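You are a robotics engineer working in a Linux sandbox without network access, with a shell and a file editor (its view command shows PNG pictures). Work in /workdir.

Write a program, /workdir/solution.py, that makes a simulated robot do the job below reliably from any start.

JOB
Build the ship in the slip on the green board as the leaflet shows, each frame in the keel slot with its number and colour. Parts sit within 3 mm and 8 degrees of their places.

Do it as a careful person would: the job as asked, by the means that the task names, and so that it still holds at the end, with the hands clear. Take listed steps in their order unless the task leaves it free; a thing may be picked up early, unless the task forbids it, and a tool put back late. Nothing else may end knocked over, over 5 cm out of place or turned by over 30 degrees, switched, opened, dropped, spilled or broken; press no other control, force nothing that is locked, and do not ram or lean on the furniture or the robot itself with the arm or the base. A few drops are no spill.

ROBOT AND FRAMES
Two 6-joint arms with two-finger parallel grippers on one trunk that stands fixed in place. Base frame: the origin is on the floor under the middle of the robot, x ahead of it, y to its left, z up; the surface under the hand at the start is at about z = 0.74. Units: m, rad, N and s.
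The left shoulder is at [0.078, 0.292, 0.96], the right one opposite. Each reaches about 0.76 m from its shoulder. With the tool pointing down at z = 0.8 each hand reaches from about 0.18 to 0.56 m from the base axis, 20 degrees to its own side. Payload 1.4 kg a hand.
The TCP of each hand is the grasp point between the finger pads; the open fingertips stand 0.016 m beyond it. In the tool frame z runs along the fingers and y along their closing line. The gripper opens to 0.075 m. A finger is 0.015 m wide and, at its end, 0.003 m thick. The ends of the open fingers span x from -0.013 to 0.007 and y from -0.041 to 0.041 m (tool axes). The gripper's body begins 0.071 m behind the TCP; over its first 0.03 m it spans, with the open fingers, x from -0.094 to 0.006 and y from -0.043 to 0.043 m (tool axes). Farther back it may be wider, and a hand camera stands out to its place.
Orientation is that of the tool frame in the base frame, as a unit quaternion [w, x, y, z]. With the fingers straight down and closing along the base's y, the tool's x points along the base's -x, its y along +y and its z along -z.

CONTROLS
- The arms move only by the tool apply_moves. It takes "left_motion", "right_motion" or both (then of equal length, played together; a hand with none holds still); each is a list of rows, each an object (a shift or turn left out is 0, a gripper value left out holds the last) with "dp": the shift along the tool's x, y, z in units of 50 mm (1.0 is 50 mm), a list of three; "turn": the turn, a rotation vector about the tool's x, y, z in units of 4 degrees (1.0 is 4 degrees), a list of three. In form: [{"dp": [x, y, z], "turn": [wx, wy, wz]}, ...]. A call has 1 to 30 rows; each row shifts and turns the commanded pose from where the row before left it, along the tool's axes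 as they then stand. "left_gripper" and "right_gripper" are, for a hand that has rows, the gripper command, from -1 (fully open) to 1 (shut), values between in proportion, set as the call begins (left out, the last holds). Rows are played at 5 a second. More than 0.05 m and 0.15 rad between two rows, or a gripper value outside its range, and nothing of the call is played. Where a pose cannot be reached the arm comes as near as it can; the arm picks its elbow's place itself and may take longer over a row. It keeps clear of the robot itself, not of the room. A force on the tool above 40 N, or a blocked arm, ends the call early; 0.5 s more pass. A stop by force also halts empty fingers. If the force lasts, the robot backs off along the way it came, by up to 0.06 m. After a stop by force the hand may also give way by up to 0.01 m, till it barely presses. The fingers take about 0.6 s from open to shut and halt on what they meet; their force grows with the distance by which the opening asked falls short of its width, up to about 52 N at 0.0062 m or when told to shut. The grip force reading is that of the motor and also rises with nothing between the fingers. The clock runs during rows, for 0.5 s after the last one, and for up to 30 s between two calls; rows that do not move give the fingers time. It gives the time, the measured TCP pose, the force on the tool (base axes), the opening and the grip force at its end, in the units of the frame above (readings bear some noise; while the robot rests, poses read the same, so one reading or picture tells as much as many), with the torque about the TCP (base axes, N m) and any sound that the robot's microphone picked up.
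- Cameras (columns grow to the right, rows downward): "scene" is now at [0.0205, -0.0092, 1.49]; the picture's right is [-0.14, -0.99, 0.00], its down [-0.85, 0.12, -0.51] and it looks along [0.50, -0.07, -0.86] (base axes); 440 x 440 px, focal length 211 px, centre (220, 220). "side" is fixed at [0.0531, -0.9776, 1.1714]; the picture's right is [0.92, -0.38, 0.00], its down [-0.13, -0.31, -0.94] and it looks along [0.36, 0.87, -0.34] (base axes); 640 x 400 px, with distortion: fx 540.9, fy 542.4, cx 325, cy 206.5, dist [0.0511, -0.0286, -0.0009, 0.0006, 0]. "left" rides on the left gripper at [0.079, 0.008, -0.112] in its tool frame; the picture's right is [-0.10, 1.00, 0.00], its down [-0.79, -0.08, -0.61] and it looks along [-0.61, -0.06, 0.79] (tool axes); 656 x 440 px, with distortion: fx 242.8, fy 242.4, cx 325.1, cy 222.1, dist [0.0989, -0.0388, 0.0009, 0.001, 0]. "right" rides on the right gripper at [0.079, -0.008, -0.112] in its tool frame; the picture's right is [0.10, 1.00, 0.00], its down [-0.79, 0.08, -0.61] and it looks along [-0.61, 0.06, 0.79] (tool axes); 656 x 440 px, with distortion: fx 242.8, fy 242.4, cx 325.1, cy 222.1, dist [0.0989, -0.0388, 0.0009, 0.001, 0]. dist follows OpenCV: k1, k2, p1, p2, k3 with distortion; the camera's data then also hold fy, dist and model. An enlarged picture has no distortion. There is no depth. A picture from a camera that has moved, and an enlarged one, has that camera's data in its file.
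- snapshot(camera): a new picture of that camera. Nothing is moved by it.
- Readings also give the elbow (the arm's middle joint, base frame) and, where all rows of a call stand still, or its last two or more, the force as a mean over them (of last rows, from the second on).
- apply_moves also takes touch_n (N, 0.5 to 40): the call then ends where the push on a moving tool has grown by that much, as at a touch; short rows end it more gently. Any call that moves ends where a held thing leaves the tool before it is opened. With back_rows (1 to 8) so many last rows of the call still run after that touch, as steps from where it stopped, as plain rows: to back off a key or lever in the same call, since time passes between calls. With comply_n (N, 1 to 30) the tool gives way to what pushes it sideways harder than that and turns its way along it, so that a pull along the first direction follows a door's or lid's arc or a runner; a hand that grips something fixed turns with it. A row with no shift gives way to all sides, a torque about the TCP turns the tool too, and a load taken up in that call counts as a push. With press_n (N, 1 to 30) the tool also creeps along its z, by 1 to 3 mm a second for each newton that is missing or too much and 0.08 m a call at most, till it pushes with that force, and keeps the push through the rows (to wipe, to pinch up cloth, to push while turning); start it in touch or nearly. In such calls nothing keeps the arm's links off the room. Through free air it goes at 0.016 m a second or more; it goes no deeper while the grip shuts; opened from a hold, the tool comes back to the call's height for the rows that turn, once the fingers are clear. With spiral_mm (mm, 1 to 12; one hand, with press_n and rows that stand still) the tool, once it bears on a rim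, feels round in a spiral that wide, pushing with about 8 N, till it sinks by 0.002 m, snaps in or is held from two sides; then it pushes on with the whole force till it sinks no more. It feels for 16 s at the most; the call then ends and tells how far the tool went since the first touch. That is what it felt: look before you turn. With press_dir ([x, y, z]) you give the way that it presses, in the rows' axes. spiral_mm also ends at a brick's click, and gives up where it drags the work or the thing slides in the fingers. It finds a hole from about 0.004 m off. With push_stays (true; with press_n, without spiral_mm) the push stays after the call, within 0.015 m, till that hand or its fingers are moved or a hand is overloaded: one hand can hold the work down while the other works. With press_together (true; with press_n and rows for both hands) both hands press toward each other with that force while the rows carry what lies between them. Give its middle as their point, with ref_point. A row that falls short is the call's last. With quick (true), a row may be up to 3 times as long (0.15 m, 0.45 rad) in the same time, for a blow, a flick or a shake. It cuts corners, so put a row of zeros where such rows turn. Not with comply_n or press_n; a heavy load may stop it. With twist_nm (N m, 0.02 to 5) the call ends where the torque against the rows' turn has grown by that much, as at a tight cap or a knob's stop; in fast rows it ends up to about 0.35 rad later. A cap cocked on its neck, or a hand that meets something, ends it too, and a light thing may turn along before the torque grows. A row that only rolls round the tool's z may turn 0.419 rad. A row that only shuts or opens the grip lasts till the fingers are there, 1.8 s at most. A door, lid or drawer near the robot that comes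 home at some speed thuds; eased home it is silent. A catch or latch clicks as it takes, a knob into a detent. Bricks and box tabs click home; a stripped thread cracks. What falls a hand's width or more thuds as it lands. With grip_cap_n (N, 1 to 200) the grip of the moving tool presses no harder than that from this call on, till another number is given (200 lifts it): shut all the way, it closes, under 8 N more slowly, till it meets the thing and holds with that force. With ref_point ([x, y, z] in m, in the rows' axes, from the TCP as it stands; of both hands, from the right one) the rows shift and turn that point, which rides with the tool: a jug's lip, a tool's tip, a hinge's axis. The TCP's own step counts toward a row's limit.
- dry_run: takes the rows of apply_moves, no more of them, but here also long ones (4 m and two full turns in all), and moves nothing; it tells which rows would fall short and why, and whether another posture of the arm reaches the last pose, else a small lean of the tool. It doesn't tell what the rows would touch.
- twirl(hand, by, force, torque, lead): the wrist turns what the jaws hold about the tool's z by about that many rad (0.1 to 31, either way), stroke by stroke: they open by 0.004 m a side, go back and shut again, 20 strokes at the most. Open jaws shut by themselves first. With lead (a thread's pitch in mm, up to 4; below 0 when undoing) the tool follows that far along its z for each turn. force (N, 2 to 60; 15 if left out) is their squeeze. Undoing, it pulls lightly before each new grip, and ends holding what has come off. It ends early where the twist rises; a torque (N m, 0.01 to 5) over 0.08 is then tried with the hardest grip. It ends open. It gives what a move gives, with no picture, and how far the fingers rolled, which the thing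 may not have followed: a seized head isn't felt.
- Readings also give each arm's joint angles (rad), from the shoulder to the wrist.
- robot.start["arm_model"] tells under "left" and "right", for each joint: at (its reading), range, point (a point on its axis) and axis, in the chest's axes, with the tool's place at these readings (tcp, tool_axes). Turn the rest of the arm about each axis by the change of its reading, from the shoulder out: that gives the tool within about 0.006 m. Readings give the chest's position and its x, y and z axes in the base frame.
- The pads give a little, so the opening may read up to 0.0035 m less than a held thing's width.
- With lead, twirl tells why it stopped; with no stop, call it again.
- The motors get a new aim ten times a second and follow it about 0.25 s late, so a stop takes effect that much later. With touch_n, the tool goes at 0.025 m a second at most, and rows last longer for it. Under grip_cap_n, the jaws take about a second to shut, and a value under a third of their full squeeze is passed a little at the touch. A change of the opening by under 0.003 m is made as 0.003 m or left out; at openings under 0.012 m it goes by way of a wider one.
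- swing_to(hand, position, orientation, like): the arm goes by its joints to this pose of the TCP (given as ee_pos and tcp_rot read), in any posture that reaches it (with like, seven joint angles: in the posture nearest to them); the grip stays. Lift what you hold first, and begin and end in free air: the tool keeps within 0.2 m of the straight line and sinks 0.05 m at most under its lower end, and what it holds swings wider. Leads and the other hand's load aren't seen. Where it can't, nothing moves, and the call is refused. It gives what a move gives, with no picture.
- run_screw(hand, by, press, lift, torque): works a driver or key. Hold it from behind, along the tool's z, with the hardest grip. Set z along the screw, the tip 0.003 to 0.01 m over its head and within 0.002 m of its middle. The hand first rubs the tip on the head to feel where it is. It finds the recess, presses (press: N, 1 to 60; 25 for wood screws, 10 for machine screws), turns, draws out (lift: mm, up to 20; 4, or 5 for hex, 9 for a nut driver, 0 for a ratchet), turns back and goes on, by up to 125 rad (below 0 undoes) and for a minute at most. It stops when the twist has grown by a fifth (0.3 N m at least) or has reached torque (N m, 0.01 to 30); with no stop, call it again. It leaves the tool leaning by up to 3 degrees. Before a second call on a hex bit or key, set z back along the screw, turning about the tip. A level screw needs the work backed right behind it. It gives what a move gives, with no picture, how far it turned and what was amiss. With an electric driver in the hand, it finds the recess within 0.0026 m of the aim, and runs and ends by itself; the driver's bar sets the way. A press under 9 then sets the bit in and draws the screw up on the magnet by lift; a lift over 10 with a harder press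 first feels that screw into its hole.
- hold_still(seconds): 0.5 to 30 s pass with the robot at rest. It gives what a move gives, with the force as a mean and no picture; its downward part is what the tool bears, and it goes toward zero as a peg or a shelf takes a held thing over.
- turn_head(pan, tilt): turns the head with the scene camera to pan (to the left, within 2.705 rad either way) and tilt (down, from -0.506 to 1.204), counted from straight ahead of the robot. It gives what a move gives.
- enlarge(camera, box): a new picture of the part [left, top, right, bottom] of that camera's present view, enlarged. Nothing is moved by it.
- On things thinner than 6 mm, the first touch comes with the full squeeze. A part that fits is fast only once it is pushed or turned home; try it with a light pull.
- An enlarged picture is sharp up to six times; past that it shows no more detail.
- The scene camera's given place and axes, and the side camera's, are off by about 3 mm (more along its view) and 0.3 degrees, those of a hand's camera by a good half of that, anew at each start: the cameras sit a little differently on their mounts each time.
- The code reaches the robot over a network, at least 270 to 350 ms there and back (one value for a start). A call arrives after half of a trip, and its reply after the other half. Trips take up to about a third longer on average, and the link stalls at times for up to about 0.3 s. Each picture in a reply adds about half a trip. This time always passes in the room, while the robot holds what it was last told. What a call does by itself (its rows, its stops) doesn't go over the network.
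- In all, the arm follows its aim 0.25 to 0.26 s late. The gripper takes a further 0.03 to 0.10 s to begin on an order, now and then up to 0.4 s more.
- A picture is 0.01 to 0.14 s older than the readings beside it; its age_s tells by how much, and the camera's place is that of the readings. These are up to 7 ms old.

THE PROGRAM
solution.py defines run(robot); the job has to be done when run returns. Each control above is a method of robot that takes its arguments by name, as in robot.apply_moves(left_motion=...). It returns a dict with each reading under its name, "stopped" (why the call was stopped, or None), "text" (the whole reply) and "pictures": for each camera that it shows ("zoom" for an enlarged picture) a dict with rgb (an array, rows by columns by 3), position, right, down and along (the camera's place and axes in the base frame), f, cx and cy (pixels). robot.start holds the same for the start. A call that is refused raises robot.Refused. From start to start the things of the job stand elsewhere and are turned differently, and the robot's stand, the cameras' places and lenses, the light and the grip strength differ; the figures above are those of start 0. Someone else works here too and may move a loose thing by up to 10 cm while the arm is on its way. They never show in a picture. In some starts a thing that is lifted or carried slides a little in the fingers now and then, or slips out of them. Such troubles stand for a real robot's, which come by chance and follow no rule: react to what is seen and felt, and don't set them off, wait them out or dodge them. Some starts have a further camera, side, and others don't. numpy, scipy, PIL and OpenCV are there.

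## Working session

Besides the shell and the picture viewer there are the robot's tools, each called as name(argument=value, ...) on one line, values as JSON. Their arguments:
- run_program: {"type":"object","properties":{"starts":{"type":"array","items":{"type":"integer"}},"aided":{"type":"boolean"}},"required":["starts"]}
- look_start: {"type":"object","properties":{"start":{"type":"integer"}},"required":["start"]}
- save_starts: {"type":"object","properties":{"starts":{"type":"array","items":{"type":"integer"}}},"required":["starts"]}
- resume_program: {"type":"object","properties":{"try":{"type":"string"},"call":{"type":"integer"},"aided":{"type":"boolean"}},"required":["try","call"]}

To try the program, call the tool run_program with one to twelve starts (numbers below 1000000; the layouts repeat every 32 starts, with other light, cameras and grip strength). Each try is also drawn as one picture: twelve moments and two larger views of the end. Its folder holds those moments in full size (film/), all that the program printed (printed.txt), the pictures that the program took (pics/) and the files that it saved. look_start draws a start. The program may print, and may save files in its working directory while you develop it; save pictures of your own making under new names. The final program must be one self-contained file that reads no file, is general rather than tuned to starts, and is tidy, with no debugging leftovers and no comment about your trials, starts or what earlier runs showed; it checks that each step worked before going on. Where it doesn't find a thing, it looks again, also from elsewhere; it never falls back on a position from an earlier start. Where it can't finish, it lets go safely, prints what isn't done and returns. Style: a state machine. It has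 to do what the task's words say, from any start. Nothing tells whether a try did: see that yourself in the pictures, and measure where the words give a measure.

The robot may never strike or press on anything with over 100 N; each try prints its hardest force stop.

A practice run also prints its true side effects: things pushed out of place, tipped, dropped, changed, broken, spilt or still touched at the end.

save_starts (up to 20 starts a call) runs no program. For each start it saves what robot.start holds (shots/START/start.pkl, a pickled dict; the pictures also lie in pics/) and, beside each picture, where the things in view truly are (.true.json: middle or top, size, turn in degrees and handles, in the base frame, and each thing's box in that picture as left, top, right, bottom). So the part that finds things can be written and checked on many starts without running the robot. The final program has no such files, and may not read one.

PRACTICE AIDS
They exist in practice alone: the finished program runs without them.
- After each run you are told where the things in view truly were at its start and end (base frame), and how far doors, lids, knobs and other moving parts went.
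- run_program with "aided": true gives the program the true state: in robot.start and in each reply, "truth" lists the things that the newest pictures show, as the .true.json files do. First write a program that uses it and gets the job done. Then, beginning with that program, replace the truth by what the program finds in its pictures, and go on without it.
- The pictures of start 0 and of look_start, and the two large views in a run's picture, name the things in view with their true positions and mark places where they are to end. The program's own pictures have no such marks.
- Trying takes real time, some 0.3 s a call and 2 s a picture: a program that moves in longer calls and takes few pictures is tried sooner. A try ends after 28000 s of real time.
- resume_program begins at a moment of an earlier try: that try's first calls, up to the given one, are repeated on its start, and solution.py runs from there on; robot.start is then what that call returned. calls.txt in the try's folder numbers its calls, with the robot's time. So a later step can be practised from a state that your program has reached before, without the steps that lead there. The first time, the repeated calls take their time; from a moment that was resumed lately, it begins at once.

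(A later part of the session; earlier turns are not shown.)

```bash
cd /workdir && cat src/70_plan.py src/55_room.py src/30_kit.py | head -c 29000
```

```text
# ----------------------------------------------------------------------------- grips and places

Place = namedtuple("Place", "host local gates caught")  # a pose on a host, and the way down to it, as for a Kind
Plan = namedtuple("Plan", "cost arm grip width place")
BOARD_WAY, STAND_WAY = ([(6, 6), HOME], 4), ([(15, 15), (5, 5), HOME], 7)
SPARE = 0.010                                           # the fingers open this much wider than the part
REGRIP = 9                                              # the cost of putting a part down on its way
BLIND = 20                                              # the cost of something between the camera and the pads
TIGHTNESS = [-1, 0, 1, 2, 3, 5, 8, 12], [np.inf, np.inf, 9, 5, 2.5, 1, 0.3, 0]


def tightness(room):
    return np.array(TIGHTNESS[1] + [0])[np.searchsorted(TIGHTNESS[0], room)]


def tool_costs(arm, stages, skin, relief):
    """How bad it is for the arm to take up, one after another, the tool poses in each column of `stages`."""
    which, seeds, sums = np.flatnonzero(stages[0][:, 2, 2] < -0.3), None, 0
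    costs = np.full(len(stages[0]), np.inf)
    for tools in stages:
        if len(which):
            q, reached = arm.linkage.solve(tools[which], seeds)
            sums = sums + np.where(reached, strain(arm.linkage, q) / 2, np.inf)
            which, seeds, sums = which[sums < np.inf], q[sums < np.inf], sums[sums < np.inf]
        if len(which):
            room, gap = room_at(arm, seeds, skin, relief)
            sums += tightness(room) + np.where(gap < 8, np.inf, np.maximum(30 - gap, 0) / 8)
    sight = np.linspace(PAD, arm.camera.local[:3, 3], 40)[4:]
    costs[which] = sums + BLIND * (relief.clearance(apply(stages[0][which], sight)) < 0)
    return costs


def grip_costs(arms, part, T, relief, wanted, gate=(0, 0)):
    """By arm, twin and grip, how bad the wanted grips are with the part at T and on its way there through a gate."""
    costs = np.full((len(arms), *part.grips.shape[:2]), np.inf)
    for width in np.unique(part.widths[wanted]):
        chosen = wanted & (part.widths == width)
        grips = part.grips[:, chosen].reshape(-1, 4, 4)
        tilted = T @ moving_ends(part.ends(grips), np.outer(np.subtract(gate, gate[0]), (0, 0, MM))) @ grips
        stages = [T @ grips, raised(tilted, max(0.04, gate[0] * MM + 0.015))]
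        for arm, table in zip(arms, costs):
            table[:, chosen] = tool_costs(arm, stages, arm.skin(width + SPARE), relief).reshape(len(table), -1)
    return costs


def own_costs(arm, part, board):
    """How bad each grip is in itself, and by the room that the part leaves the hand; low grips need it fallen."""
    costs = np.full(len(part.widths), np.inf)
    for rest in {0, part.rest}:
        T = raised(board, 0.2) @ part.rests[rest]
        relief = Relief(board, [Body(part.shape, T)])
        for width in np.unique(part.widths[part.grip_rests == rest]):
            chosen = (part.grip_rests == rest) & (part.widths == width)
            costs[chosen] = tightness(relief.clearance(apply(T @ part.grips[0, chosen], arm.skin(width + SPARE)))) / 2
    return costs + part.dislikes


def free_places(bench, part, relief, near):
    """Yields places where the part can be put down, with their cost: empty stands, then spots near `near`.

    A fallen part may stay on its side, and a stubby one may be put down aslant, to right itself.
    """
    stands = [(*stand, yaw) for stand in part.kind.stands for yaw in (0, np.pi)[:2 - part.round]]
    stands += [(*block, yaw) for block in KEEL_BLOCKS for yaw in (-np.pi / 2, np.pi / 2)] * part.is_frame
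    for local in standing(np.reshape(stands, (-1, 3)) * (MM, MM, 1)):
        if relief.clearance(apply(raised(bench.board.pose @ local, 0.017), part.skin)) >= 5:
            yield 0, Place(bench.board, local, *STAND_WAY)
    shares = {0: 12 * bool(stands)}                     # shares of the part's fall, with their cost
    if part.rest:
        shares.update({1: 0} if stands else {1: 0, 0.2: 3})
    rests = dict(zip(shares, part.resting(np.outer(list(shares), part.falls[part.rest]))))
    spots = np.array(list(itertools.product(np.arange(-0.19, 0.12, 0.015), np.arange(-0.4, 0.4, 0.015))))
    spots = spots[np.argsort(norm(apply(bench.board.pose, np.c_[spots, np.zeros(len(spots))])[:, :2] - near, axis=1))]
    taken = {}
    for spot, yaw, share in itertools.product(spots, np.array([0, 45, -45, 90, -90, 135, -135, 180]) * DEG, shares):
        local = flat_pose(*spot, 0, yaw) @ rests[share]
        if (part.round and yaw and not share) or over_edge(apply(local, part.shape.corners)).max() > -0.003:
            continue
        if all(norm(spot - other) > 0.04 for other in taken.setdefault((yaw, share), [])):
            if relief.clearance(apply(raised(bench.board.pose @ local, 0.013), part.skin)) >= 12:
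                taken[yaw, share].append(spot)
                yield shares[share], Place(bench.board, local, *BOARD_WAY)


def resting_place(bench, arm, part):
    """The best place to put down a part as the hand now holds it."""
    relief = bench.relief(but=part)
    extras, places = zip(*itertools.islice(free_places(bench, part, relief, (0.35, 0.15 * arm.side)), 100))
    tools = bench.board.pose @ np.array([place.local for place in places]) @ inv(part.local)
    costs = extras + tool_costs(arm, [tools, raised(tools, 0.04)], arm.skin(arm.width + SPARE), relief)
    if costs.min() == np.inf:
        raise Trouble(f"there is no place to put down the {part.name}")
    return places[np.argmin(costs)]


def viewpoint(bench, arms, spot):
    """The arm and the tool's pose from which a hand's camera has a clear view of a spot on the board."""
    yaws, leans = np.array(list(itertools.product(range(0, 360, 30), (0, -20, 20, 40)))).T * DEG
    turns, relief, choices = np.array([tool_turn(*angles) for angles in zip(yaws, leans)]), bench.relief(), []
    for arm in arms:
        sight = apply(arm.camera.local, np.outer(np.linspace(0.1, 1, 19), (0, -0.07, 0.25)))
        tools = pose(apply(bench.board.pose, (*spot, 0)), turns) @ pose(-sight[-1])
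        costs = tool_costs(arm, [tools], np.vstack([arm.skin(Arm.FULL_OPENING), sight[:-4]]), relief)
        costs += 4 * leans ** 2 + 2 * arm.parked
        choices.append((costs.min(), arm, tools[np.argmin(costs)]))
    cost, arm, T = min(choices, key=lambda choice: choice[0])
    return (arm, T) if cost < np.inf else (None, None)


def hemmed_in(bench, arms, fetched):
    """A loose part, not among those fetched already, that the growing ship would put out of reach or sight."""
    finals = {bench.slip: bench.slip.pose}
    for index, part in enumerate(bench.parts):
        if part.found and not part.kind.stands and part not in fetched and part.failures < 3:
            ship = [Body(other.shape, finals[other]) for other in bench.parts[:index]]
            later = Relief(bench.board.pose, bench.landmarks + ship + [p for p in bench.parts[index + 1:] if p.found])
            own = own_costs(arms[0], part, bench.board.pose)
            then, now = ((own + grip_costs(arms, part, part.pose, relief, own < np.inf)).min()
                         for relief in (later, bench.relief(but=part)))
            if then > now + 4:
                return part
        finals[part] = finals[part.host] @ part.seat
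    return None


def make_plan(bench, arms, part, aside=False):
    """The arm, the grip and the place for the first move of the cheapest chain that brings the part to its seat."""
    relief, own = bench.relief(but=part), own_costs(arms[0], part, bench.board.pose)
    wanted, kind = own < np.inf, part.kind
    pick = own + grip_costs(arms, part, part.pose, relief, wanted) + 0.7 * np.array([[[arm.parked]] for arm in arms])
    for T in part.tried:
        shift, turn = pose_gap(T, part.pose @ part.grips.reshape(-1, 4, 4))
        pick += 6 * np.exp(-(shift / 0.03) ** 2 - (turn / 0.5) ** 2).reshape(pick.shape[1:])
    places, extras = [Place(part.host, part.seat, kind.gates, kind.caught)], [0]
    tables = [grip_costs(arms, part, part.host.pose @ part.seat, relief, wanted, kind.gates[0])]
    best_case = pick.min() + (tables[0] + own).min() + REGRIP + 2
    side = sum(arms[np.argmin(costs.min((1, 2)))].side for costs in (pick, tables[0] + own))
    more = itertools.islice(free_places(bench, part, relief, (0.34, 0.12 * side)), 160)
    while True:
        least = np.min(tables, 2)
        moves, onward = np.min(least[:, None] + least + own, (2, 3)), np.r_[0, np.full(len(places) - 1, np.inf)]
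        for _ in range(3):
            onward[1:] = (np.min(moves + onward, 1) + extras + REGRIP)[1:]
        onward[0] = np.inf if aside else 0
        totals = pick.min(1) + least + onward[:, None, None]
        extra, place = next(more, (np.inf, None))
        if totals.min() <= best_case + extra:
            break
        places.append(place)
        extras.append(extra)
        tables.append(grip_costs(arms, part, bench.board.pose @ place.local, relief, wanted))
    if totals.min() == np.inf:
        raise Trouble(f"no grip brings the {part.name} to its place")
    goal, hand, index = np.unravel_index(np.argmin(totals), totals.shape)
    taken, put = np.argmin(pick[hand, :, index]), np.argmin(tables[goal][hand, :, index])
    place = places[goal]._replace(local=places[goal].local @ part.spins[put - taken])
    return Plan(totals.min(), arms[hand], part.grips[taken, index], part.widths[index], place)

# ----------------------------------------------------------------------------- room to move

class Relief:
    """The height of everything on the bench, grown by a row of margins, and the robot's own beam."""
    MARGINS = np.array([0, 1, 2, 3, 5, 8, 12, 18])
    CORNER, SIZE = np.array([-0.1, -0.9]), (950, 1700)      # the cells are 1 mm wide; heights are in 0.1 mm

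    def __init__(self, board, bodies):
        x, y = np.ogrid[:self.SIZE[0], :self.SIZE[1]]
        x, y = x + (self.CORNER[0] - board[0, 3]) / MM, y + (self.CORNER[1] - board[1, 3]) / MM
        leaflet = np.minimum(1.6 * (x - 150), 270) * (x > 162) * (np.abs(y) < 260)
        clutter = 50.0 * ((y < -590) | (y > 495))
        heights = (10 * (np.maximum(leaflet, clutter) + board[2, 3] / MM - BOARD_THICK)).astype(np.int16)
        tops = []
        for body in bodies:
            T, shape = body.pose, body.shape
            for k in np.flatnonzero(shape.normals @ T[2, :3] > 0.15):
                points = apply(T, shape.points[shape.first[k]:shape.first[k + 1]])
                loops = np.split((points[:, :2] - self.CORNER) / MM, shape.cuts[k])
                tops.append((10 * points[:, 2].max() / MM, loops))
        drawn = np.zeros(self.SIZE, np.int16)
        for height, loops in sorted(tops, key=lambda top: top[0]):
            cv2.fillPoly(drawn, [np.rint(8 * loop[:, ::-1]).astype(np.int32) for loop in loops], height, shift=3)
        layers = [np.maximum(heights, drawn)]
        for grow in np.diff(self.MARGINS).tolist():
            disc = cv2.getStructuringElement(cv2.MORPH_ELLIPSE, (2 * grow + 1, 2 * grow + 1))
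            layers.append(cv2.dilate(layers[-1], disc) + 10 * grow)
        self.layers = cv2.merge(layers).reshape(-1, len(layers))

    def under(self, points):
        cell = np.clip(np.rint((points[..., :2] - self.CORNER) / MM).astype(int), 0, np.array(self.SIZE) - 1)
        return cell[..., 0] * self.SIZE[1] + cell[..., 1]

    def clearance(self, points):
        """For each set of points, the largest of the margins that it keeps, or -1, in mm."""
        over = (10 / MM * points[..., 2:]).astype(np.int16) > self.layers[self.under(points)]
        return np.r_[-1, self.MARGINS][over.all(-2).sum(-1)]

    def settled(self, part, poses, count):
        """Lets the part down from each pose and tips it until its middle is lowest, judged by so many points."""
        skin, middle = RNG.permutation(part.skin)[:count], part.surface.mean(0, keepdims=True)
        for first in (0.01, 0.003):
            points, centres = apply(poses, skin), apply(poses, middle)
            sunk = self.layers[self.under(points), 0] * (MM / 10) - points[..., 2]
            arms = (points - centres)[..., :2]
            gain = inv(3 * arms.swapaxes(1, 2) @ arms / len(skin) + 0.02 ** 2 * np.eye(2))
            slope = np.zeros((len(poses), 2, 1))
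            for soft in np.geomspace(first, first / 20, 8):
                left = sunk - (arms @ slope)[..., 0]
                share = np.exp((left - left.max(1, keepdims=True)) / soft)
                slope += soft * gain @ arms.swapaxes(1, 2) @ (share / share.sum(1, keepdims=True))[..., None]
            turn = np.c_[slope[:, 1], -slope[:, 0], np.zeros(len(poses))]
            poses = raised(turned_about(centres[:, 0], turn) @ poses, (sunk - (arms @ slope)[..., 0]).max(1))
        return poses


SHELF = shelf_shape()


def robot_gap(points, joints):
    """For each set of points, how far it keeps from the beam and from the arm's own upper links, in mm."""
    beam = norm(np.maximum(np.maximum(SHELF.low - points, points - SHELF.high), 0), axis=-1)
    shoulder, upper = joints[..., 1:2, :], joints[..., 2:3, :] - joints[..., 1:2, :]
    share = np.clip(np.sum((points - shoulder) * upper, -1) / np.sum(upper ** 2, -1), -0.3, 1)
    link = norm(points - shoulder - share[..., None] * upper, axis=-1) - 0.045
    return np.minimum(beam, link).min(-1) / MM


def link_points(joints):
    """Points on the underside of the forearm and the wrist."""
    centres = np.stack([(joints[:, 2] + joints[:, 3]) / 2, joints[:, 3], joints[:, 4]], 1)
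    ring = 0.04 * np.array([(1, 0, -0.5), (-1, 0, -0.5), (0, 1, -0.5), (0, -1, -0.5), (0, 0, -1)])
    return (centres[:, :, None] + ring).reshape(len(joints), -1, 3)


def room_at(arm, q, skin, relief):
    """For each posture, the clearance from the things on the bench and from the robot itself."""
    T, _, joints = arm.linkage.true_chain(q, arm.linkage.error)
    points = apply(T, skin)
    return relief.clearance(np.concatenate([points, link_points(joints)], 1)), robot_gap(points, joints)


def strain(linkage, q):
    """How awkward each posture is: near full stretch, near a joint's stop, or with two wrist axes nearly in line."""
    joints = linkage.chain(q)[2]
    stretch = norm(joints[:, 3] - joints[:, 1], axis=1)
    spare = np.minimum(q - linkage.low, linkage.high - q).min(1)
    excess = [(stretch - 0.46) / 0.03, (stretch - 0.502) / 0.004, (0.25 - spare) / 0.1, (0.8 - np.sin(q[:, 4])) / 0.1]
    return np.where((stretch > 0.513) | (spare < 0.06), np.inf, np.sum(np.maximum(excess, 0) ** 2, 0))


def find_path(arm, goal, skin, relief):
    """Postures from the present one to `goal` that keep clear: straight, or lifted and bowed aside."""
    linkage, ends = arm.linkage, np.array([arm.q, goal])
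    poses = linkage.true_pose(ends)
    tops = np.r_[np.arange(poses[:, 2, 3].min(), 1.06, 0.015), RNG.uniform(poses[:, 2, 3].min(), 1.06, 150)]
    shifts = RNG.normal(0, 0.05, (len(tops), 2, 3)) * (np.arange(len(tops)) >= len(tops) - 150)[:, None, None]
    shifts[..., 2] = np.maximum(tops[:, None] - poses[:, 2, 3], 0)
    vias = linkage.solve(shifted(poses, shifts).reshape(-1, 4, 4), np.tile(ends, (len(tops), 1)))[0].reshape(-1, 2, 6)
    routes = np.concatenate([np.tile(ends[:1], (len(tops), 1, 1)), vias, np.tile(ends[1:], (len(tops), 1, 1))], 1)
    lengths = 0.5 * np.abs(np.diff(routes, axis=1)).max(2)
    end_room = room_at(arm, ends, skin, relief)
    for margin, robot_margin in ((18, 30), (12, 20), (5, 10)):
        for index in np.argsort(lengths.sum(1) + norm(shifts[..., :2], axis=2).sum(1)):
            way = np.r_[0, np.cumsum(lengths[index] + 1e-9)]
            marks = np.linspace(0, way[-1], 3 + int(way[-1] / 0.012))
            path = np.stack([np.interp(marks, way, joint) for joint in routes[index].T], 1)
            slack = np.maximum(np.c_[marks, way[-1] - marks] - 0.02, 0) * 150 - 2
            needs = [np.minimum((room + slack).min(1), most) for room, most in zip(end_room, (margin, robot_margin))]
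            if all((room >= need[sample]).all() for sample in (slice(2, None, 5), slice(None))
                   for room, need in zip(room_at(arm, path[sample], skin, relief), needs)):
                return path
    raise Trouble(f"there is no clear way for the {arm.hand} arm")


# ----------------------------------------------------------------------------- the kit
# Sizes are in mm. Every part has the axes that it has in the finished ship: x across it,
# y towards the stern, z up. The board's origin lies on its top, under the middle of the slip.

GREEN, BENCH, RUBBER, STEEL = (68, 122, 92), (200, 165, 112), (58, 58, 60), (75, 75, 75)
PLY, BLOCK, BEECH = (214, 186, 140), (190, 160, 115), (196, 146, 98)
PLANK, WALNUT, SPAR = (168, 130, 86), (122, 88, 68), (165, 115, 72)
ROOF, WHITE, HOOP = (135, 100, 78), (215, 215, 210), (45, 40, 35)
BRASS, DULL_BRASS, UNKNOWN = (215, 175, 55), (135, 120, 25), (0, 0, 0)
BANDS = {1: (185, 50, 50), 2: (235, 125, 45), 3: (240, 205, 65), 4: (70, 160, 75), 5: (55, 150, 160),
         6: (55, 85, 175), 7: (125, 68, 160), 8: (232, 140, 185), 9: (55, 55, 58)}
FRAME_WIDTH = {1: 58, 2: 71, 3: 80, 4: 86, 5: 90, 6: 83, 7: 75, 8: 64, 9: 46}
FRAME_FULLNESS = {1: 0, 2: 0.15, 3: 0.42, 4: 0.68, 5: 1, 6: 0.91, 7: 0.66, 8: 0.43, 9: 0.35}
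BOARD_X, BOARD_Y, BOARD_THICK = (-205, 125), (-430, 430), 5
RACKS = [(-100, 262 + 46 * k) for k in range(4)] + [(40, 216 + 46 * k) for k in range(5)]
KEEL_STAND, KEEL_BLOCKS = (-140, 5), [(-140, -77.5), (-140, 87.5)]
MAST_STANDS = [(15, -192), (85, -192)]
GROOVE_FLOOR, KEEL_TOP, DECK_LEVEL, DECK_TOP = 14, 61.3, 61.8, 4


def rectangle(half_x, half_y, y=0):
    return [(-half_x, y - half_y), (half_x, y - half_y), (half_x, y + half_y), (-half_x, y + half_y)]


def mirrored(half):
    return half + [(-a, b) for a, b in half[::-1]]


def slot_y(number):
    return 150 - 30 * number


def board_shape():
    shape = Shape().box(BOARD_X, BOARD_Y, (-BOARD_THICK, 0), GREEN)
    dot = 860 / 1024                                    # the grid is printed on a raster this fine
    ys = (np.floor((np.arange(-400, 401, 20) + 430) / dot) + 0.5) * dot - 430
    shape.lines = MM * np.array([[(x, -400, 0), (x, 400, 0)] for x in range(-190, 111, 20)] +
                                [[(-190, y, 0), (110, y, 0)] for y in ys])
    return shape.done()


def bench_shape():
    """The bench's top, with a patch of no known colour where the leaflet stands."""
    shape = Shape().box((-235, 500), (-1000, 1000), (-40, -BOARD_THICK), BENCH)
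    return shape.box((140, 500), (-280, 280), (-BOARD_THICK, 0.5 - BOARD_THICK), UNKNOWN).done()


def slip_shape():
    shape = Shape().prism(rectangle(41.4, 149.5), 2, 0, 5, RUBBER).prism(rectangle(40, 148), 2, 5, 13.1, BEECH)
    return shape.prism(rectangle(11.5, 138.9), 2, 13.1, 27.7, BEECH, [rectangle(2.65, 130.4)]).done()


def stands_shape():
    shape = Shape()
    for sides in (np.array([2.9, 7.9]), np.array([-7.9, -2.9])):
        for x, y in RACKS:
            shape.box((x - 22, x + 22), y + sides, (0, 10), BLOCK)
        for x, y in KEEL_BLOCKS:
            shape.box(x + sides, (y - 17.5, y + 17.5), (0, 10), BLOCK)
    for centre in MAST_STANDS:
        shape.prism(np.add(rectangle(9.5, 9.5), centre), 2, 0, 10, PLY, [np.add(rectangle(4.5, 4.5), centre)])
    return shape.done()


def keel_shape():
    top = KEEL_TOP
    cuts = [(slot_y(n), [(4, top), (2.8, top - 2), (2.8, 37.8)]) for n in BANDS]
    cuts += [(y, [(4.8, top), (4.8, 68.2), (3.7, 70.2)]) for y in (135, 15, -15, -135)]
    outline = [(-130, 2), (-128.5, 0), (128.5, 0), (130, 2), (130, 13), (134, 36.5), (154, 45.5), (160, top)]
    for y, half in sorted(cuts, reverse=True):
        outline += [(y + a, z) for a, z in mirrored(half)]
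    outline += [(-160, top), (-160, 68), (-191, 76), (-191, 71.5), (-165, 64), (-156, 42), (-145, 24), (-130, 15)]
    shape = Shape().prism(outline, 0, -2.5, 2.5, PLY)
    for n, colour in BANDS.items():
        shape.box((-2.6, 2.6), (slot_y(n) - 5, slot_y(n) + 5), (26.7, 37.7), colour)
    return shape.done()


def frame_shape(number):
    w, fullness = FRAME_WIDTH[number] / 2, FRAME_FULLNESS[number]
    lean = np.array([(0.427 * w, 1.48), (0.688 * w, 8.99), (0.859 * w, 18.13), (0.964 * w, 28.1), (w, 38.2)])
    full = np.array([(0.601 * w, 1.34), (0.794 * w, 6.23), (0.911 * w, 14.63), (0.978 * w, 25.64), (w, 37.8)])
    half = [(2.75, 22.3), (2.75, 2), (3.9, 0), *(lean + fullness * (full - lean)),
            (w, 56), (w - 2.7, 56), (w - 3.4, 54), (w - 3.4, 46)]
    shape = Shape().prism(mirrored(half), 1, -2.52, 2.52, PLY)
    return shape.box((-13, 13), (-2.62, 2.62), (40.1, 46.2), BANDS[number]).done()


def deck_shape(side, holes, hatch_y, hatch_half, socket_y, rings):
    shape = Shape().prism(mirrored(side), 2, 0, DECK_TOP, PLANK, [rectangle(2.76, 5.3, y) for y in holes])
    shape.prism(rectangle(18.45, hatch_half + 3.05, hatch_y), 2, DECK_TOP, 12.9, WALNUT,
                [rectangle(15.4, hatch_half, hatch_y)])
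    for centre, inner, outer, top in [((0, socket_y), 4.25, 7.46, 19.9)] + rings:
        shape.lathe([(outer, DECK_TOP), (outer, top), (inner, top), (inner, DECK_TOP)], WALNUT, centre)
    return shape.done()


def fore_deck_shape():
    side = [(39, 74), (35.4, 45), (31.5, 15), (26, -15), (17, -45), (5.7, -76.5)]
    return deck_shape(side, (60, -60), 29, 15.4, -7, [((0, -37), 8.95, 10.9, 8.9)])


def aft_deck_shape():
    side = [(16.7, 78.5), (23.8, 41), (29.6, 11), (34, -19), (37.1, -49), (39, -78)]
    return deck_shape(side, (56, -64), 7, 23.4, -39, [((x, -53), 6.9, 8.85, 8.9) for x in (-25, 25)])


def block(levels):
    """Rings for a lofted block, from rows of its half width, half length and height."""
    return [[(x, y, z) for x, y in rectangle(half_x, half_y)] for half_x, half_y, z in levels]


def house_shape():
    shape = Shape().loft(block([(14.1, 22, 0), (15.1, 23, 1), (15.1, 23, 26)]), WHITE)
    return shape.loft(block([(16.1, 24, 26), (17.1, 25, 27), (17.1, 25, 28), (16.1, 24, 29)]), ROOF).done()


def grating_shape():
    shape = Shape().loft(block([(14.1, 14.1, 0), (15.1, 15.1, 1), (15.1, 15.1, 20.9)]), WALNUT)
    for centre in itertools.product((-9, -3, 3, 9), repeat=2):
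        shape.prism(np.add(rectangle(1.85, 1.85), centre), 2, 20.9, 21, HOOP)
    return shape.done()


def cask_shape():
    lower = [(0, 0), (5.68, 0), (6.22, 1), (6.7, 5.05), (6.8, 6.25)]
    profile = lower + [(7.23, 10)] + [(r, 20 - z) for r, z in lower[::-1]]
    return Shape().lathe(profile, [SPAR] * 3 + [HOOP, SPAR, SPAR, HOOP, SPAR, SPAR, BEECH]).done()


def capstan_shape():
    profile = [(0, 0), (7.4, 0), (8.33, 1), (8.33, 5.7), (6.74, 9), (6.16, 14.9), (8.57, 17), (8.57, 19.85), (0, 22)]
    return Shape().lathe(profile, [DULL_BRASS] * 7 + [BRASS]).done()


def mast_shape():
    profile = [(0, 0), (2.94, 0), (3.87, 1.5), (4, 95.4), (9.08, 98.8), (9.08, 100.8), (2.69, 100.8), (2.11, 137.8),
               (2.77, 139.2), (1.96, 141), (0, 141)]
    return Shape().lathe(profile, [SPAR] * 3 + [WALNUT] * 3 + [SPAR] * 4).done()


def finger_shape(side):
    """A finger in the tool's axes, with the hand shut; it lies on the `side` (1 or -1) of the closing line."""
    sections = [(15.8, -4.5, 6, 0, 1.4), (13.5, -7, 6.5, 0, 2.05), (-2, -17, 6.5, 0, 4.8), (-11.5, -25, 6.5, 0, 6.45),
                (-20, -33, 6.5, 1, 10), (-40, -62, 6.5, 2.3, 18.4), (-48, -90, 6.5, 2.8, 22), (-62, -90, 6.5, 3, 26)]
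    rings = [[(x, side * y, z) for x, y in ((x0, y0), (x1, y0), (x1, y1), (x0, y1))] for z, x0, x1, y0, y1 in sections]
    return Shape().loft(rings, STEEL).done()


def palm_shape():
    """The gripper behind its fingers, with the camera on its rod, in the tool's axes."""
    shape = Shape().box((-94, 6), (-48, 48), (-86, -62), STEEL).box((-96, -72), (-14, 14), (-108, -86), STEEL)
    shape.lathe([(0, -195), (30, -195), (30, -86), (0, -86)], STEEL, (-44, 0), 10)
    return shape.box((-15, 68), (-10, 10), (-126, -118), STEEL).box((66, 100), (-21, 21), (-138, -104), STEEL).done()


def shelf_shape():
    """The beam that carries the robot's arms, in the base frame."""
    return Shape().box((-140, 164), (-437, 437), (818, 860), RUBBER).done()


# How each kind of part is handled, in mm and degrees.
#   spots    points in the part where the pads may close on it
#   widths   the part's width between the pads, for each direction of the tool in which it may be taken
#   lean     the tool's best lean, and how far from it the part is still handled well
#   turns    how many turns about its z leave the part looking the same
#   ends     the y of the two ends that have to find their way in, or 0 for a short part
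#   gates    heights of the leading and the trailing end over the seat, from clear of it to home
#   caught   the height under which the seat guides the part by itself
#   play     shifts and turns by which it can move in its seat
#   falls    turns about x and y that lay it on a side, each with its width along that axis where it is then taken
#   catches  points at which the fingertips can take it when it lies on a side
#   stands   where on the board it is kept, if it has a stand
Kind = namedtuple("Kind", "spots widths lean turns ends gates caught play falls catches stands", defaults=[{}, (), ()])
ALL_ROUND, HOME = dict.fromkeys(range(0, 360, 15), 15), (-2, -2)
KEEL = Kind([(0, y, 49) for y in (0, -15, 15, -45, 45)], {90: 5, 270: 5}, (5, 20), 1, (-128, 128),
            [(19, 32), (6, 19), (3, 5), HOME], 8, (0.2, 0.4, 0.2, 0.05, 1, 0.05),
            {(0, 90): 9.6, (0, -90): 9.6}, [(0, y, z) for z in (67.5, 69.5, 71.5) for y in (-15, 15)], [KEEL_STAND])
DECK_WAY = [(12.5, 21), (3.5, 12.5), (1.5, 3), HOME], 6, (0.3, 0.4, 0.3, 0.1, 1, 0.2)
AFT_DECK = Kind([(0, -39, 16.5)], ALL_ROUND, (10, 13), 1, (-64, 56), *DECK_WAY)
FORE_DECK = Kind([(0, -7, 16.5)], ALL_ROUND, (10, 13), 1, (-60, 60), *DECK_WAY)
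BOX_WAY = [(12.5, 12.5), (3.5, 3.5), HOME], 6, (0.3, 0.3, 0.3, 0.3, 0.3, 1)
HOUSE = Kind([(0, 0, 23)], {0: 50, 90: 34}, (10, 20), 2, (0, 0), *BOX_WAY, {(86, 0): 34, (0, 86): 50}, [(0, 0, 20)])
GRATING = Kind([(0, 0, 20)], {0: 30}, (5, 20), 4, (0, 0), *BOX_WAY, {(90, 0): 30}, [(0, 0, 16)])
PEG_WAY = [(8.5, 8.5), (0, 0), HOME], 2.5, (0.4, 0.4, 0.3, 1, 1, 0)
CASK = Kind([(0, 0, 16.5)], {0: 14}, (10, 20), 24, (0, 0), *PEG_WAY, {(90, 0): 14}, [(0, 0, z) for z in (11, 13, 15)])
CAPSTAN = Kind([(0, 0, 17)], {0: 17}, (10, 20), 24, (0, 0), *PEG_WAY, {(90, 0): 17}, [(0, 0, 17)])
MAST = Kind([(0, 0, 116)], {0: 5}, (10, 20), 24, (0, 0), [(19.5, 19.5), (10.5, 10.5), HOME], 11, (0.3, 0.3, 0.3, 1, 1, 0),
            {(87.2, 0): 5}, [(0, 0, 114)], MAST_STANDS)
LEANS, LOW_LEANS = np.arange(-42, 61, 7), (-32, -26, -12, 0, 15, 30, 34, 37, 40, 43, 48)
PAD = np.array([-1, 0, 9]) * MM                          # the middle of the pads, in the tool's axes
FINGERTIP = finger_shape(1).points * (1, 0, 1)


def frame_kind(number):
    w = FRAME_WIDTH[number] / 2
    spots = [(side * x, 0, 40) for x in (14, 17, 20, 23) for side in (-1, 1) if x < w - 4]
    horns = [(side * (w - 1.7), 0, z) for z in (52.5, 54.5, 56.5) for side in (-1, 1)]
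    return Kind(spots, {0: 5, 180: 5}, (25, 20), 1, (0, 0), [(50, 50), (34, 34), (17, 17), HOME], 16,
                (0.3, 0.3, 0.3, 1, 1, 3), {(90, 0): 3.4, (-90, 0): 3.4}, horns, RACKS)


class Part(Body):
    """A part of the kit. It is to end at `seat` on its `host`."""

    def __init__(self, name, kind, shape, host, seat):
        super().__init__(shape, pose())
        self.name, self.kind, self.host = name, kind, host
        self.seat = pose(np.array(seat) * MM)
        self.seated, self.failures = False, 0
        self.astray = False                 # it was dropped or moved, and may lie anyhow on top of other things
        self.merit = 0                      # how well the pictures bear out where it is thought to be
        self.unsearched = []                # spots on the board where a hand's camera is still to look for it
        self.tried = []                     # poses of the tool in which it has been reached for
        self.skin = shape.skin(0.006)
        self.surface, self.faces = shape.surface(norm(shape.high - shape.low) / 28)
        self.round, self.long, self.is_frame = kind.turns > 4, any(kind.ends), kind.stands is RACKS
        self.size = norm((shape.high - shape.low)[:2])
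        self.falls = np.array([(0, 0, 0)] + [(*fall, 0) for fall in kind.falls]) * DEG
        self.rests = self.resting(self.falls)
        self.spins = pose(turn=rot(np.outer(np.arange(kind.turns) * 2 * np.pi / kind.turns, (0, 0, 1))))
        grips, self.widths, self.dislikes, self.grip_rests = map(np.array, zip(*self.standing_grips(), *self.low_grips()))
        self.grips = self.spins[:, None] @ grips        # for each grip, all the twins that the part's symmetry gives

    def resting(self, turns):
        """Poses on a level floor, for the part turned by so much."""
        tipped, shape = rot(turns), self.shape
        lowest = (shape.points @ tipped[:, 2].T).min(0)
        return pose(-(tipp
```

```bash
cd /workdir && cat src/50_arm.py src/10_base.py
```

```text
# ----------------------------------------------------------------------------- arms

def reading_pose(reply, hand):
    w, x, y, z = reply[hand + "_tcp_rot"]
    return pose(reply[hand + "_ee_pos"], Rotation.from_quat([x, y, z, w]).as_matrix())


class Linkage:
    """One arm's joints, and how its true pose differs from what the motors read.

    The difference is learnt from the pictures: an offset for each joint, a shift of the whole arm,
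    a twist of the tool, and the sag of three joints.
    """
    JOINTS = [0, 1, 3, 4, 5, 6]
    LEAST_BEND = 0.4                        # keeps the elbow from straightening out
    DOUBT = np.r_[np.array([1, 1.5, 1.5, 4, 3, 4]) * DEG, [0.03] * 3, [0.003] * 3, [0.4 * DEG] * 3, 0.02, 0.04, 0.06]
    SCATTER = np.diag(np.r_[[0.001] * 3, [0.25 * DEG] * 3] ** 2)

    def __init__(self, start, hand):
        model = start["arm_model"][hand]
        chest = pose(start["chest position"], square_up(np.array(start["chest axes"]).T))
        self.zero = np.array(model["at"])[self.JOINTS]
        self.low, self.high = np.array(model["range"])[self.JOINTS].T
        self.low[2] = max(self.low[2], self.LEAST_BEND)
        self.points = apply(chest, np.array(model["point"])[self.JOINTS])
        self.axes = unit(np.array(model["axis"])[self.JOINTS]) @ chest[:3, :3].T
        self.tool = chest @ pose(model["tcp"], square_up(np.array(model["tool_axes"]).T))
        self.cross = skew(self.axes)
        self.error, self.doubt = np.zeros(len(self.DOUBT)), np.diag(self.DOUBT ** 2)
        self.learn(self.zero, self.tool, np.diag([0.009 ** 2] * 3 + [1.0] * 3))

    def chain(self, q):
        """The tool's pose, and each joint's axis and a point on it."""
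        angle = (q - self.zero)[..., None, None]
        turns = np.eye(3) + np.sin(angle) * self.cross + (1 - np.cos(angle)) * (self.cross @ self.cross)
        links = pose(self.points - (turns @ self.points[..., None])[..., 0], turns)
        frames = np.stack(list(itertools.accumulate(np.moveaxis(links, -3, 0), np.matmul)), -3)
        axes = (frames[..., :3, :3] @ self.axes[..., None])[..., 0]
        points = (frames[..., :3, :3] @ self.points[..., None])[..., 0] + frames[..., :3, 3]
        return frames[..., 5, :, :] @ self.tool, axes, points

    def read_pose(self, q):
        return self.chain(q)[0]

    def true_chain(self, q, error):
        T, axes, points = self.chain(q)
        levers = (points[..., 5:, :] + T[..., None, :3, 3]) / 2 - points[..., 1:4, :]
        bent = q + error[..., :6]
        bent[..., 1:4] += error[..., 15:] * np.cross(axes[..., 1:4, :], levers)[..., 2]
        T, axes, points = self.chain(bent)
        return shifted(T, error[..., 6:9]) @ twist_pose(error[..., 9:15]), axes, points + error[..., None, 6:9]

    def true_pose(self, q):
        return self.true_chain(q, self.error)[0]

    def sensitivity(self, q):
        nudged = self.true_chain(q, self.error + 1e-5 * np.eye(len(self.error)))[0]
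        return pose_twist(inv(self.true_pose(q)) @ nudged).T / 1e-5

    def pose_doubt(self, q):
        slope = self.sensitivity(q)
        return slope @ self.doubt @ slope.T + self.SCATTER

    def learn(self, q, seen, covariance):
        slope = self.sensitivity(q)
        gain = self.doubt @ slope.T @ inv(slope @ self.doubt @ slope.T + covariance + self.SCATTER)
        self.error = self.error + gain @ pose_twist(inv(self.true_pose(q)) @ seen)
        self.doubt = self.doubt - gain @ slope @ self.doubt + np.diag((0.004 * self.DOUBT) ** 2)

    def seeds(self, goals):
        """Postures to start from, with the elbow up and the wrist unflipped."""
        way = goals[:, :3, 3] - 0.15 * goals[:, :3, 2] - 0.044 * goals[:, :3, 0] - self.points[0]
        q = np.tile([0, 0.4, 1.6, 0.9, np.pi / 2, 0], (len(goals), 1))
        q[:, 0] = np.arctan2(way[:, 1], way[:, 0]) * self.axes[0, 2]
        twist = inv(self.read_pose(q)) @ goals
        roll = np.arctan2(twist[:, 1, 0] - twist[:, 0, 1], twist[:, 0, 0] + twist[:, 1, 1])
        q[:, 5] = np.clip(roll * (self.axes[5] @ self.tool[:3, 2]), self.low[5], self.high[5])
        return q

    def solve(self, goals, seeds=None, true=True):
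        """For a stack of tool poses, the joint readings that come nearest, and which of them get there."""
        q = self.seeds(goals) if seeds is None else np.array(np.broadcast_to(seeds, (len(goals), 6)))
        weight, size, active = np.array([1, 1, 1, 0.2, 0.2, 0.2]), np.full(len(q), np.inf), np.arange(len(q))
        for step in range(30):
            T, axes, points = self.true_chain(q[active], self.error) if true else self.chain(q[active])
            miss = weight * np.c_[(goals[active] - T)[:, :3, 3], rot_vector((goals[active] @ inv(T))[:, :3, :3])]
            last, size[active] = size[active], norm(miss, axis=1)
            going = (size[active] > 2e-5) & ((step < 6) | (size[active] < 0.95 * last))
            active, miss = active[going], miss[going]
            if not len(active):
                break
            slope = np.concatenate([np.cross(axes, T[:, None, :3, 3] - points), axes], 2)[going] * weight
            damping = (1e-5 + 0.1 * size[active, None, None] ** 2) * np.eye(6)
            change = np.linalg.solve(slope @ slope.swapaxes(1, 2) + damping, slope @ miss[..., None])[..., 0]
            change /= np.maximum(1, 2 * np.abs(change).max(1, keepdims=True))
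            q[active] = np.clip(q[active] + change, self.low, self.high)
        return q, size < 2e-4


class Arm:
    """One arm with its hand and camera: where it is, and the calls that move it."""
    FULL_OPENING = 0.075
    ROW_UNITS = np.repeat([0.05, 4 * DEG], 3)
    ROW_GRAIN = np.repeat([0.0001, 0.01 * DEG], 3)          # the robot plays rows in whole multiples of these
    WIND_UP = np.array([1, 0, 0, 0, 1, 1]) * 0.6 * DEG      # takes up the slack in the joints that bear no weight
    CREEP = 0.0015                          # the length of a row in slow moves

    def __init__(self, robot, hand):
        self.robot, self.hand, self.side = robot, hand, 1 if hand == "left" else -1
        self.linkage = Linkage(robot.start, hand)
        self.tool = Node(pose())
        mount = inv(reading_pose(robot.start, hand)) @ camera_pose(robot.start["pictures"][hand])
        self.camera = Node(mount, self.tool)
        self.fingers = [Body(finger_shape(side), pose(), self.tool) for side in (1, -1)]
        self.finger_skins = [np.vstack([fine[fine[:, 2] > -0.01], finger.shape.skin(0.008)])
                             for finger in self.fingers for fine in [finger.shape.skin(0.003)]]
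        self.palm_skin = palm_shape().skin(0.013)
        self.drift = pose()                 # what the last picture showed beyond the linkage's model
        self.fresh = True                   # no picture has been taken since the last long move
        self.lag = np.zeros(6)              # how far the soft joints trail the command as the hand comes down
        self.command = None
        self.parked = self.calibrated = False
        self.read(robot.start)

    def read(self, reply):
        seed = np.array(reply[self.hand + "_joint angles"])[Linkage.JOINTS]
        self.q = self.linkage.solve(reading_pose(reply, self.hand)[None], seed, true=False)[0][0]
        self.width = reply[self.hand + "_grip_width"]
        self.tool.local = self.linkage.true_pose(self.q) @ self.drift
        for finger, side in zip(self.fingers, (1, -1)):
            finger.local = pose((0, side * self.width / 2, 0))

    def doubt(self):
        """The leeway of the tool's pose before a picture is fitted."""
        if self.fresh:
            return 1.3 * np.linalg.cholesky(self.linkage.pose_doubt(self.q))
        return leeway(0.0008, 0.25 * DEG)

    def trust(self, covariance):
        """Takes over the tool's pose as a picture has just shown it."""
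        if self.fresh:
            self.linkage.learn(self.q, self.tool.local, covariance)
        self.drift, self.fresh = inv(self.linkage.true_pose(self.q)) @ self.tool.local, False

    def park_pose(self):
        return pose((0.14, self.side * 0.6, 0.99), tool_turn(self.side * 75 * DEG, 15 * DEG))

    def skin(self, width):
        spread = [skin + (0, side * width / 2, 0) for skin, side in zip(self.finger_skins, (1, -1))]
        return np.vstack(spread + [self.palm_skin])

    def view(self, points=None):
        return zoomed(self.robot, self.hand, self.camera, points, 0.3)

    def swing(self, T):
        """Goes to a pose by the robot's own means, after which its command is known exactly."""
        x, y, z, w = Rotation.from_matrix(T[:3, :3]).as_quat()
        reply = self.robot.swing_to(hand=self.hand, position=T[:3, 3].tolist(), orientation=[w, x, y, z])
        self.command, self.drift, self.fresh = T, pose(), True
        self.read(reply)

    def play(self, joints, opening=None):
        """One row for each of the postures; with an opening, the fingers are set as the rows begin."""
        self.parked = False
        for first in range(0, len(joints), 30):
            rows, command = [], self.command
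            for T in self.linkage.read_pose(joints[first:first + 30]):
                step = np.rint(pose_twist(inv(command) @ T) / self.ROW_GRAIN) * self.ROW_GRAIN
                command = command @ twist_pose(step)
                shift, turn = (step / self.ROW_UNITS).reshape(2, 3).tolist()
                rows.append({"dp": shift, "turn": turn})
            call = {self.hand + "_motion": rows}
            if opening is not None:
                call[self.hand + "_gripper"] = float(1 - 2 * min(opening / self.FULL_OPENING, 1))
            reply = self.robot.apply_moves(**call)
            self.command = command
            self.read(reply)
            if reply["stopped"]:
                self.command = reading_pose(reply, self.hand)
                raise Trouble(f"the {self.hand} arm was stopped: {reply['stopped']}")

    def aim(self):
        return self.linkage.solve(self.command[None], self.q, true=False)[0][0]

    def follow(self, postures, pace=1.0, opening=None):
        """Goes through postures that lie close together, starting and ending gently."""
        postures = np.vstack([self.aim(), postures])
        poses = self.linkage.read_pose(postures)
        shift, turn = pose_gap(poses[:-1], poses[1:])
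        way = np.r_[0, np.cumsum(np.maximum(shift / 0.042, turn / 0.12) + 1e-9)] / pace
        speeds = np.ones(int(way[-1]) + 3)
        speeds[[0, -2, -1]] = 0.45, 0.55, 0.2
        marks = np.cumsum(speeds) / speeds.sum() * way[-1]
        self.play(np.stack([np.interp(marks, way, joint) for joint in postures.T], 1), opening)

    def aimed_pose(self):
        return self.linkage.true_pose(self.aim() - self.lag) @ self.drift

    def line(self, start, end, step):
        """Commands for a straight move in steps of about that length, which ends gently."""
        shift, turn = pose_gap(start, end)
        speeds = np.r_[np.ones(1 + int(max(shift, 0.2 * turn) / step)), 0.5]
        poses = blend(start, end, np.cumsum(speeds) / speeds.sum())
        return self.linkage.solve(poses @ inv(self.drift), self.q)[0] + self.lag

    def glide(self, T, step):
        self.play(self.line(self.aimed_pose(), T, step))

    def eased(self):
        """Commands that take off the load with which the hand leans on whatever it touches."""
        return self.line(self.aimed_pose(), self.tool.pose, self.CREEP)

    def lift(self, height):
        self.play(np.vstack([self.eased(), self.line(self.tool.pose, raised(self.tool.pose, height), 0.008)]))

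    def descend(self, top, T):
        """Comes slowly down from one pose to another, always in the same way, so that the joints trail alike."""
        start = self.tool.pose
        rise = top[2, 3] - start[2, 3]
        corner = raised(start, rise) if rise > 0 else raised(top, -rise)
        up = np.vstack([self.eased(), self.line(start, corner, 0.006), self.line(corner, top, 0.006)])
        down = self.line(top, T, self.CREEP)
        wound = np.r_[np.linspace(0, 1, len(up)) ** 3, np.maximum(1 - np.arange(1, len(down) + 1) / min(len(down), 8), 0)]
        self.play(np.vstack([up, down]) + wound[:, None] * self.WIND_UP)

    def lower(self, T):
        """Comes down to a pose in free air, and learns how far the joints trail."""
        self.descend(raised(T, 0.012), T)
        trail = self.aim() - self.q - self.lag
        if np.abs(trail).max() < 1.5 * DEG:
            self.lag += 0.3 * trail

    def travel(self, path, pace, opening=None):
        """A long move, after which nothing that the last picture showed holds any more."""
        self.drift, self.fresh = pose(), True
        self.follow(path[1:] + self.lag, pace, opening)

    def inward(self):
        """The level direction from the tool to the shoulder. An upward force bends the arm the other way."""
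        return unit((self.linkage.points[0] - self.tool.pose[:3, 3]) * (1, 1, 0))

    def set_fingers(self, opening):
        self.play(np.tile(self.aim(), (4, 1)), opening)


import copy
import itertools
from collections import namedtuple

import cv2
import numpy as np
from numpy.linalg import inv, norm
from scipy.spatial.transform import Rotation

MM = 0.001
DEG = np.pi / 180
HANDS = ("left", "right")
RNG = np.random.default_rng(0)


class Trouble(Exception):
    """A step that did not work out and may be tried again."""


# ----------------------------------------------------------------------------- geometry
# Poses are 4 x 4 matrices. Most of these helpers also take stacks of their arguments.

def skew(v):
    return np.cross(np.eye(3), np.asarray(v, float)[..., None, :])


def rot(vector):
    k, angle = skew(vector), norm(vector, axis=-1)[..., None, None]
    return np.eye(3) + np.sinc(angle / np.pi) * k + 0.5 * np.sinc(angle / (2 * np.pi)) ** 2 * k @ k


def rot_vector(matrix):
    return Rotation.from_matrix(matrix).as_rotvec()


def pose(place=(0, 0, 0), turn=np.eye(3)):
    out = np.zeros(np.broadcast_shapes(np.shape(place)[:-1], turn.shape[:-2]) + (4, 4))
    out[..., :3, :3], out[..., :3, 3], out[..., 3, 3] = turn, place, 1
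    return out


def flat_pose(x, y, z, yaw=0.0):
    return pose((x, y, z), rot((0, 0, yaw)))


def apply(T, points):
    shift = T[:3, 3] if T.ndim == 2 else T[..., None, :3, 3]
    return np.asarray(points) @ np.swapaxes(T[..., :3, :3], -1, -2) + shift


def shifted(T, shift):
    return pose(shift) @ T


def raised(T, height):
    return shifted(T, np.multiply.outer(height, (0, 0, 1)))


def turned_about(point, vector):
    return pose(point, rot(vector)) @ pose(-np.asarray(point))


def moving_ends(ends, shifts):
    """The motion that shifts two points by about so much each."""
    span = ends[..., 1, :] - ends[..., 0, :]
    turn = np.cross(span, shifts[1] - shifts[0]) / (np.sum(span ** 2, -1, keepdims=True) + 1e-9)
    return shifted(turned_about(ends[..., 0, :], turn), shifts[0])


def twist_pose(twist):
    return pose(twist[..., :3], rot(twist[..., 3:]))


def pose_twist(T):
    return np.concatenate([T[..., :3, 3], rot_vector(T[..., :3, :3])], -1)


def pose_gap(A, B):
    """Distance and angle between two poses."""
    twist = pose_twist(inv(A) @ B)
    return norm(twist[..., :3], axis=-1), norm(twist[..., 3:], axis=-1)


def blend(A, B, shares):
    return A @ twist_pose(np.multiply.outer(shares, pose_twist(inv(A) @ B)))


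def square_up(matrix):
    u, _, vt = np.linalg.svd(matrix)
    return u @ vt


def unit(v):
    return v / (norm(v, axis=-1, keepdims=True) + 1e-12)


def yaw_of(T):
    return np.arctan2(T[1, 0], T[0, 0])


def tilt_of(T):
    return np.arccos(np.clip(T[2, 2], -1, 1))


def tool_turn(yaw, lean):
    """Tool axes for fingers that point down, lean forward by `lean`, and are then turned by `yaw`."""
    return rot((0, 0, yaw)) @ rot((0, -lean, 0)) @ np.diag([-1.0, 1.0, -1.0])


def thinned(points, spacing):
    return points[np.unique(np.rint(points / spacing), axis=0, return_index=True)[1]]
```

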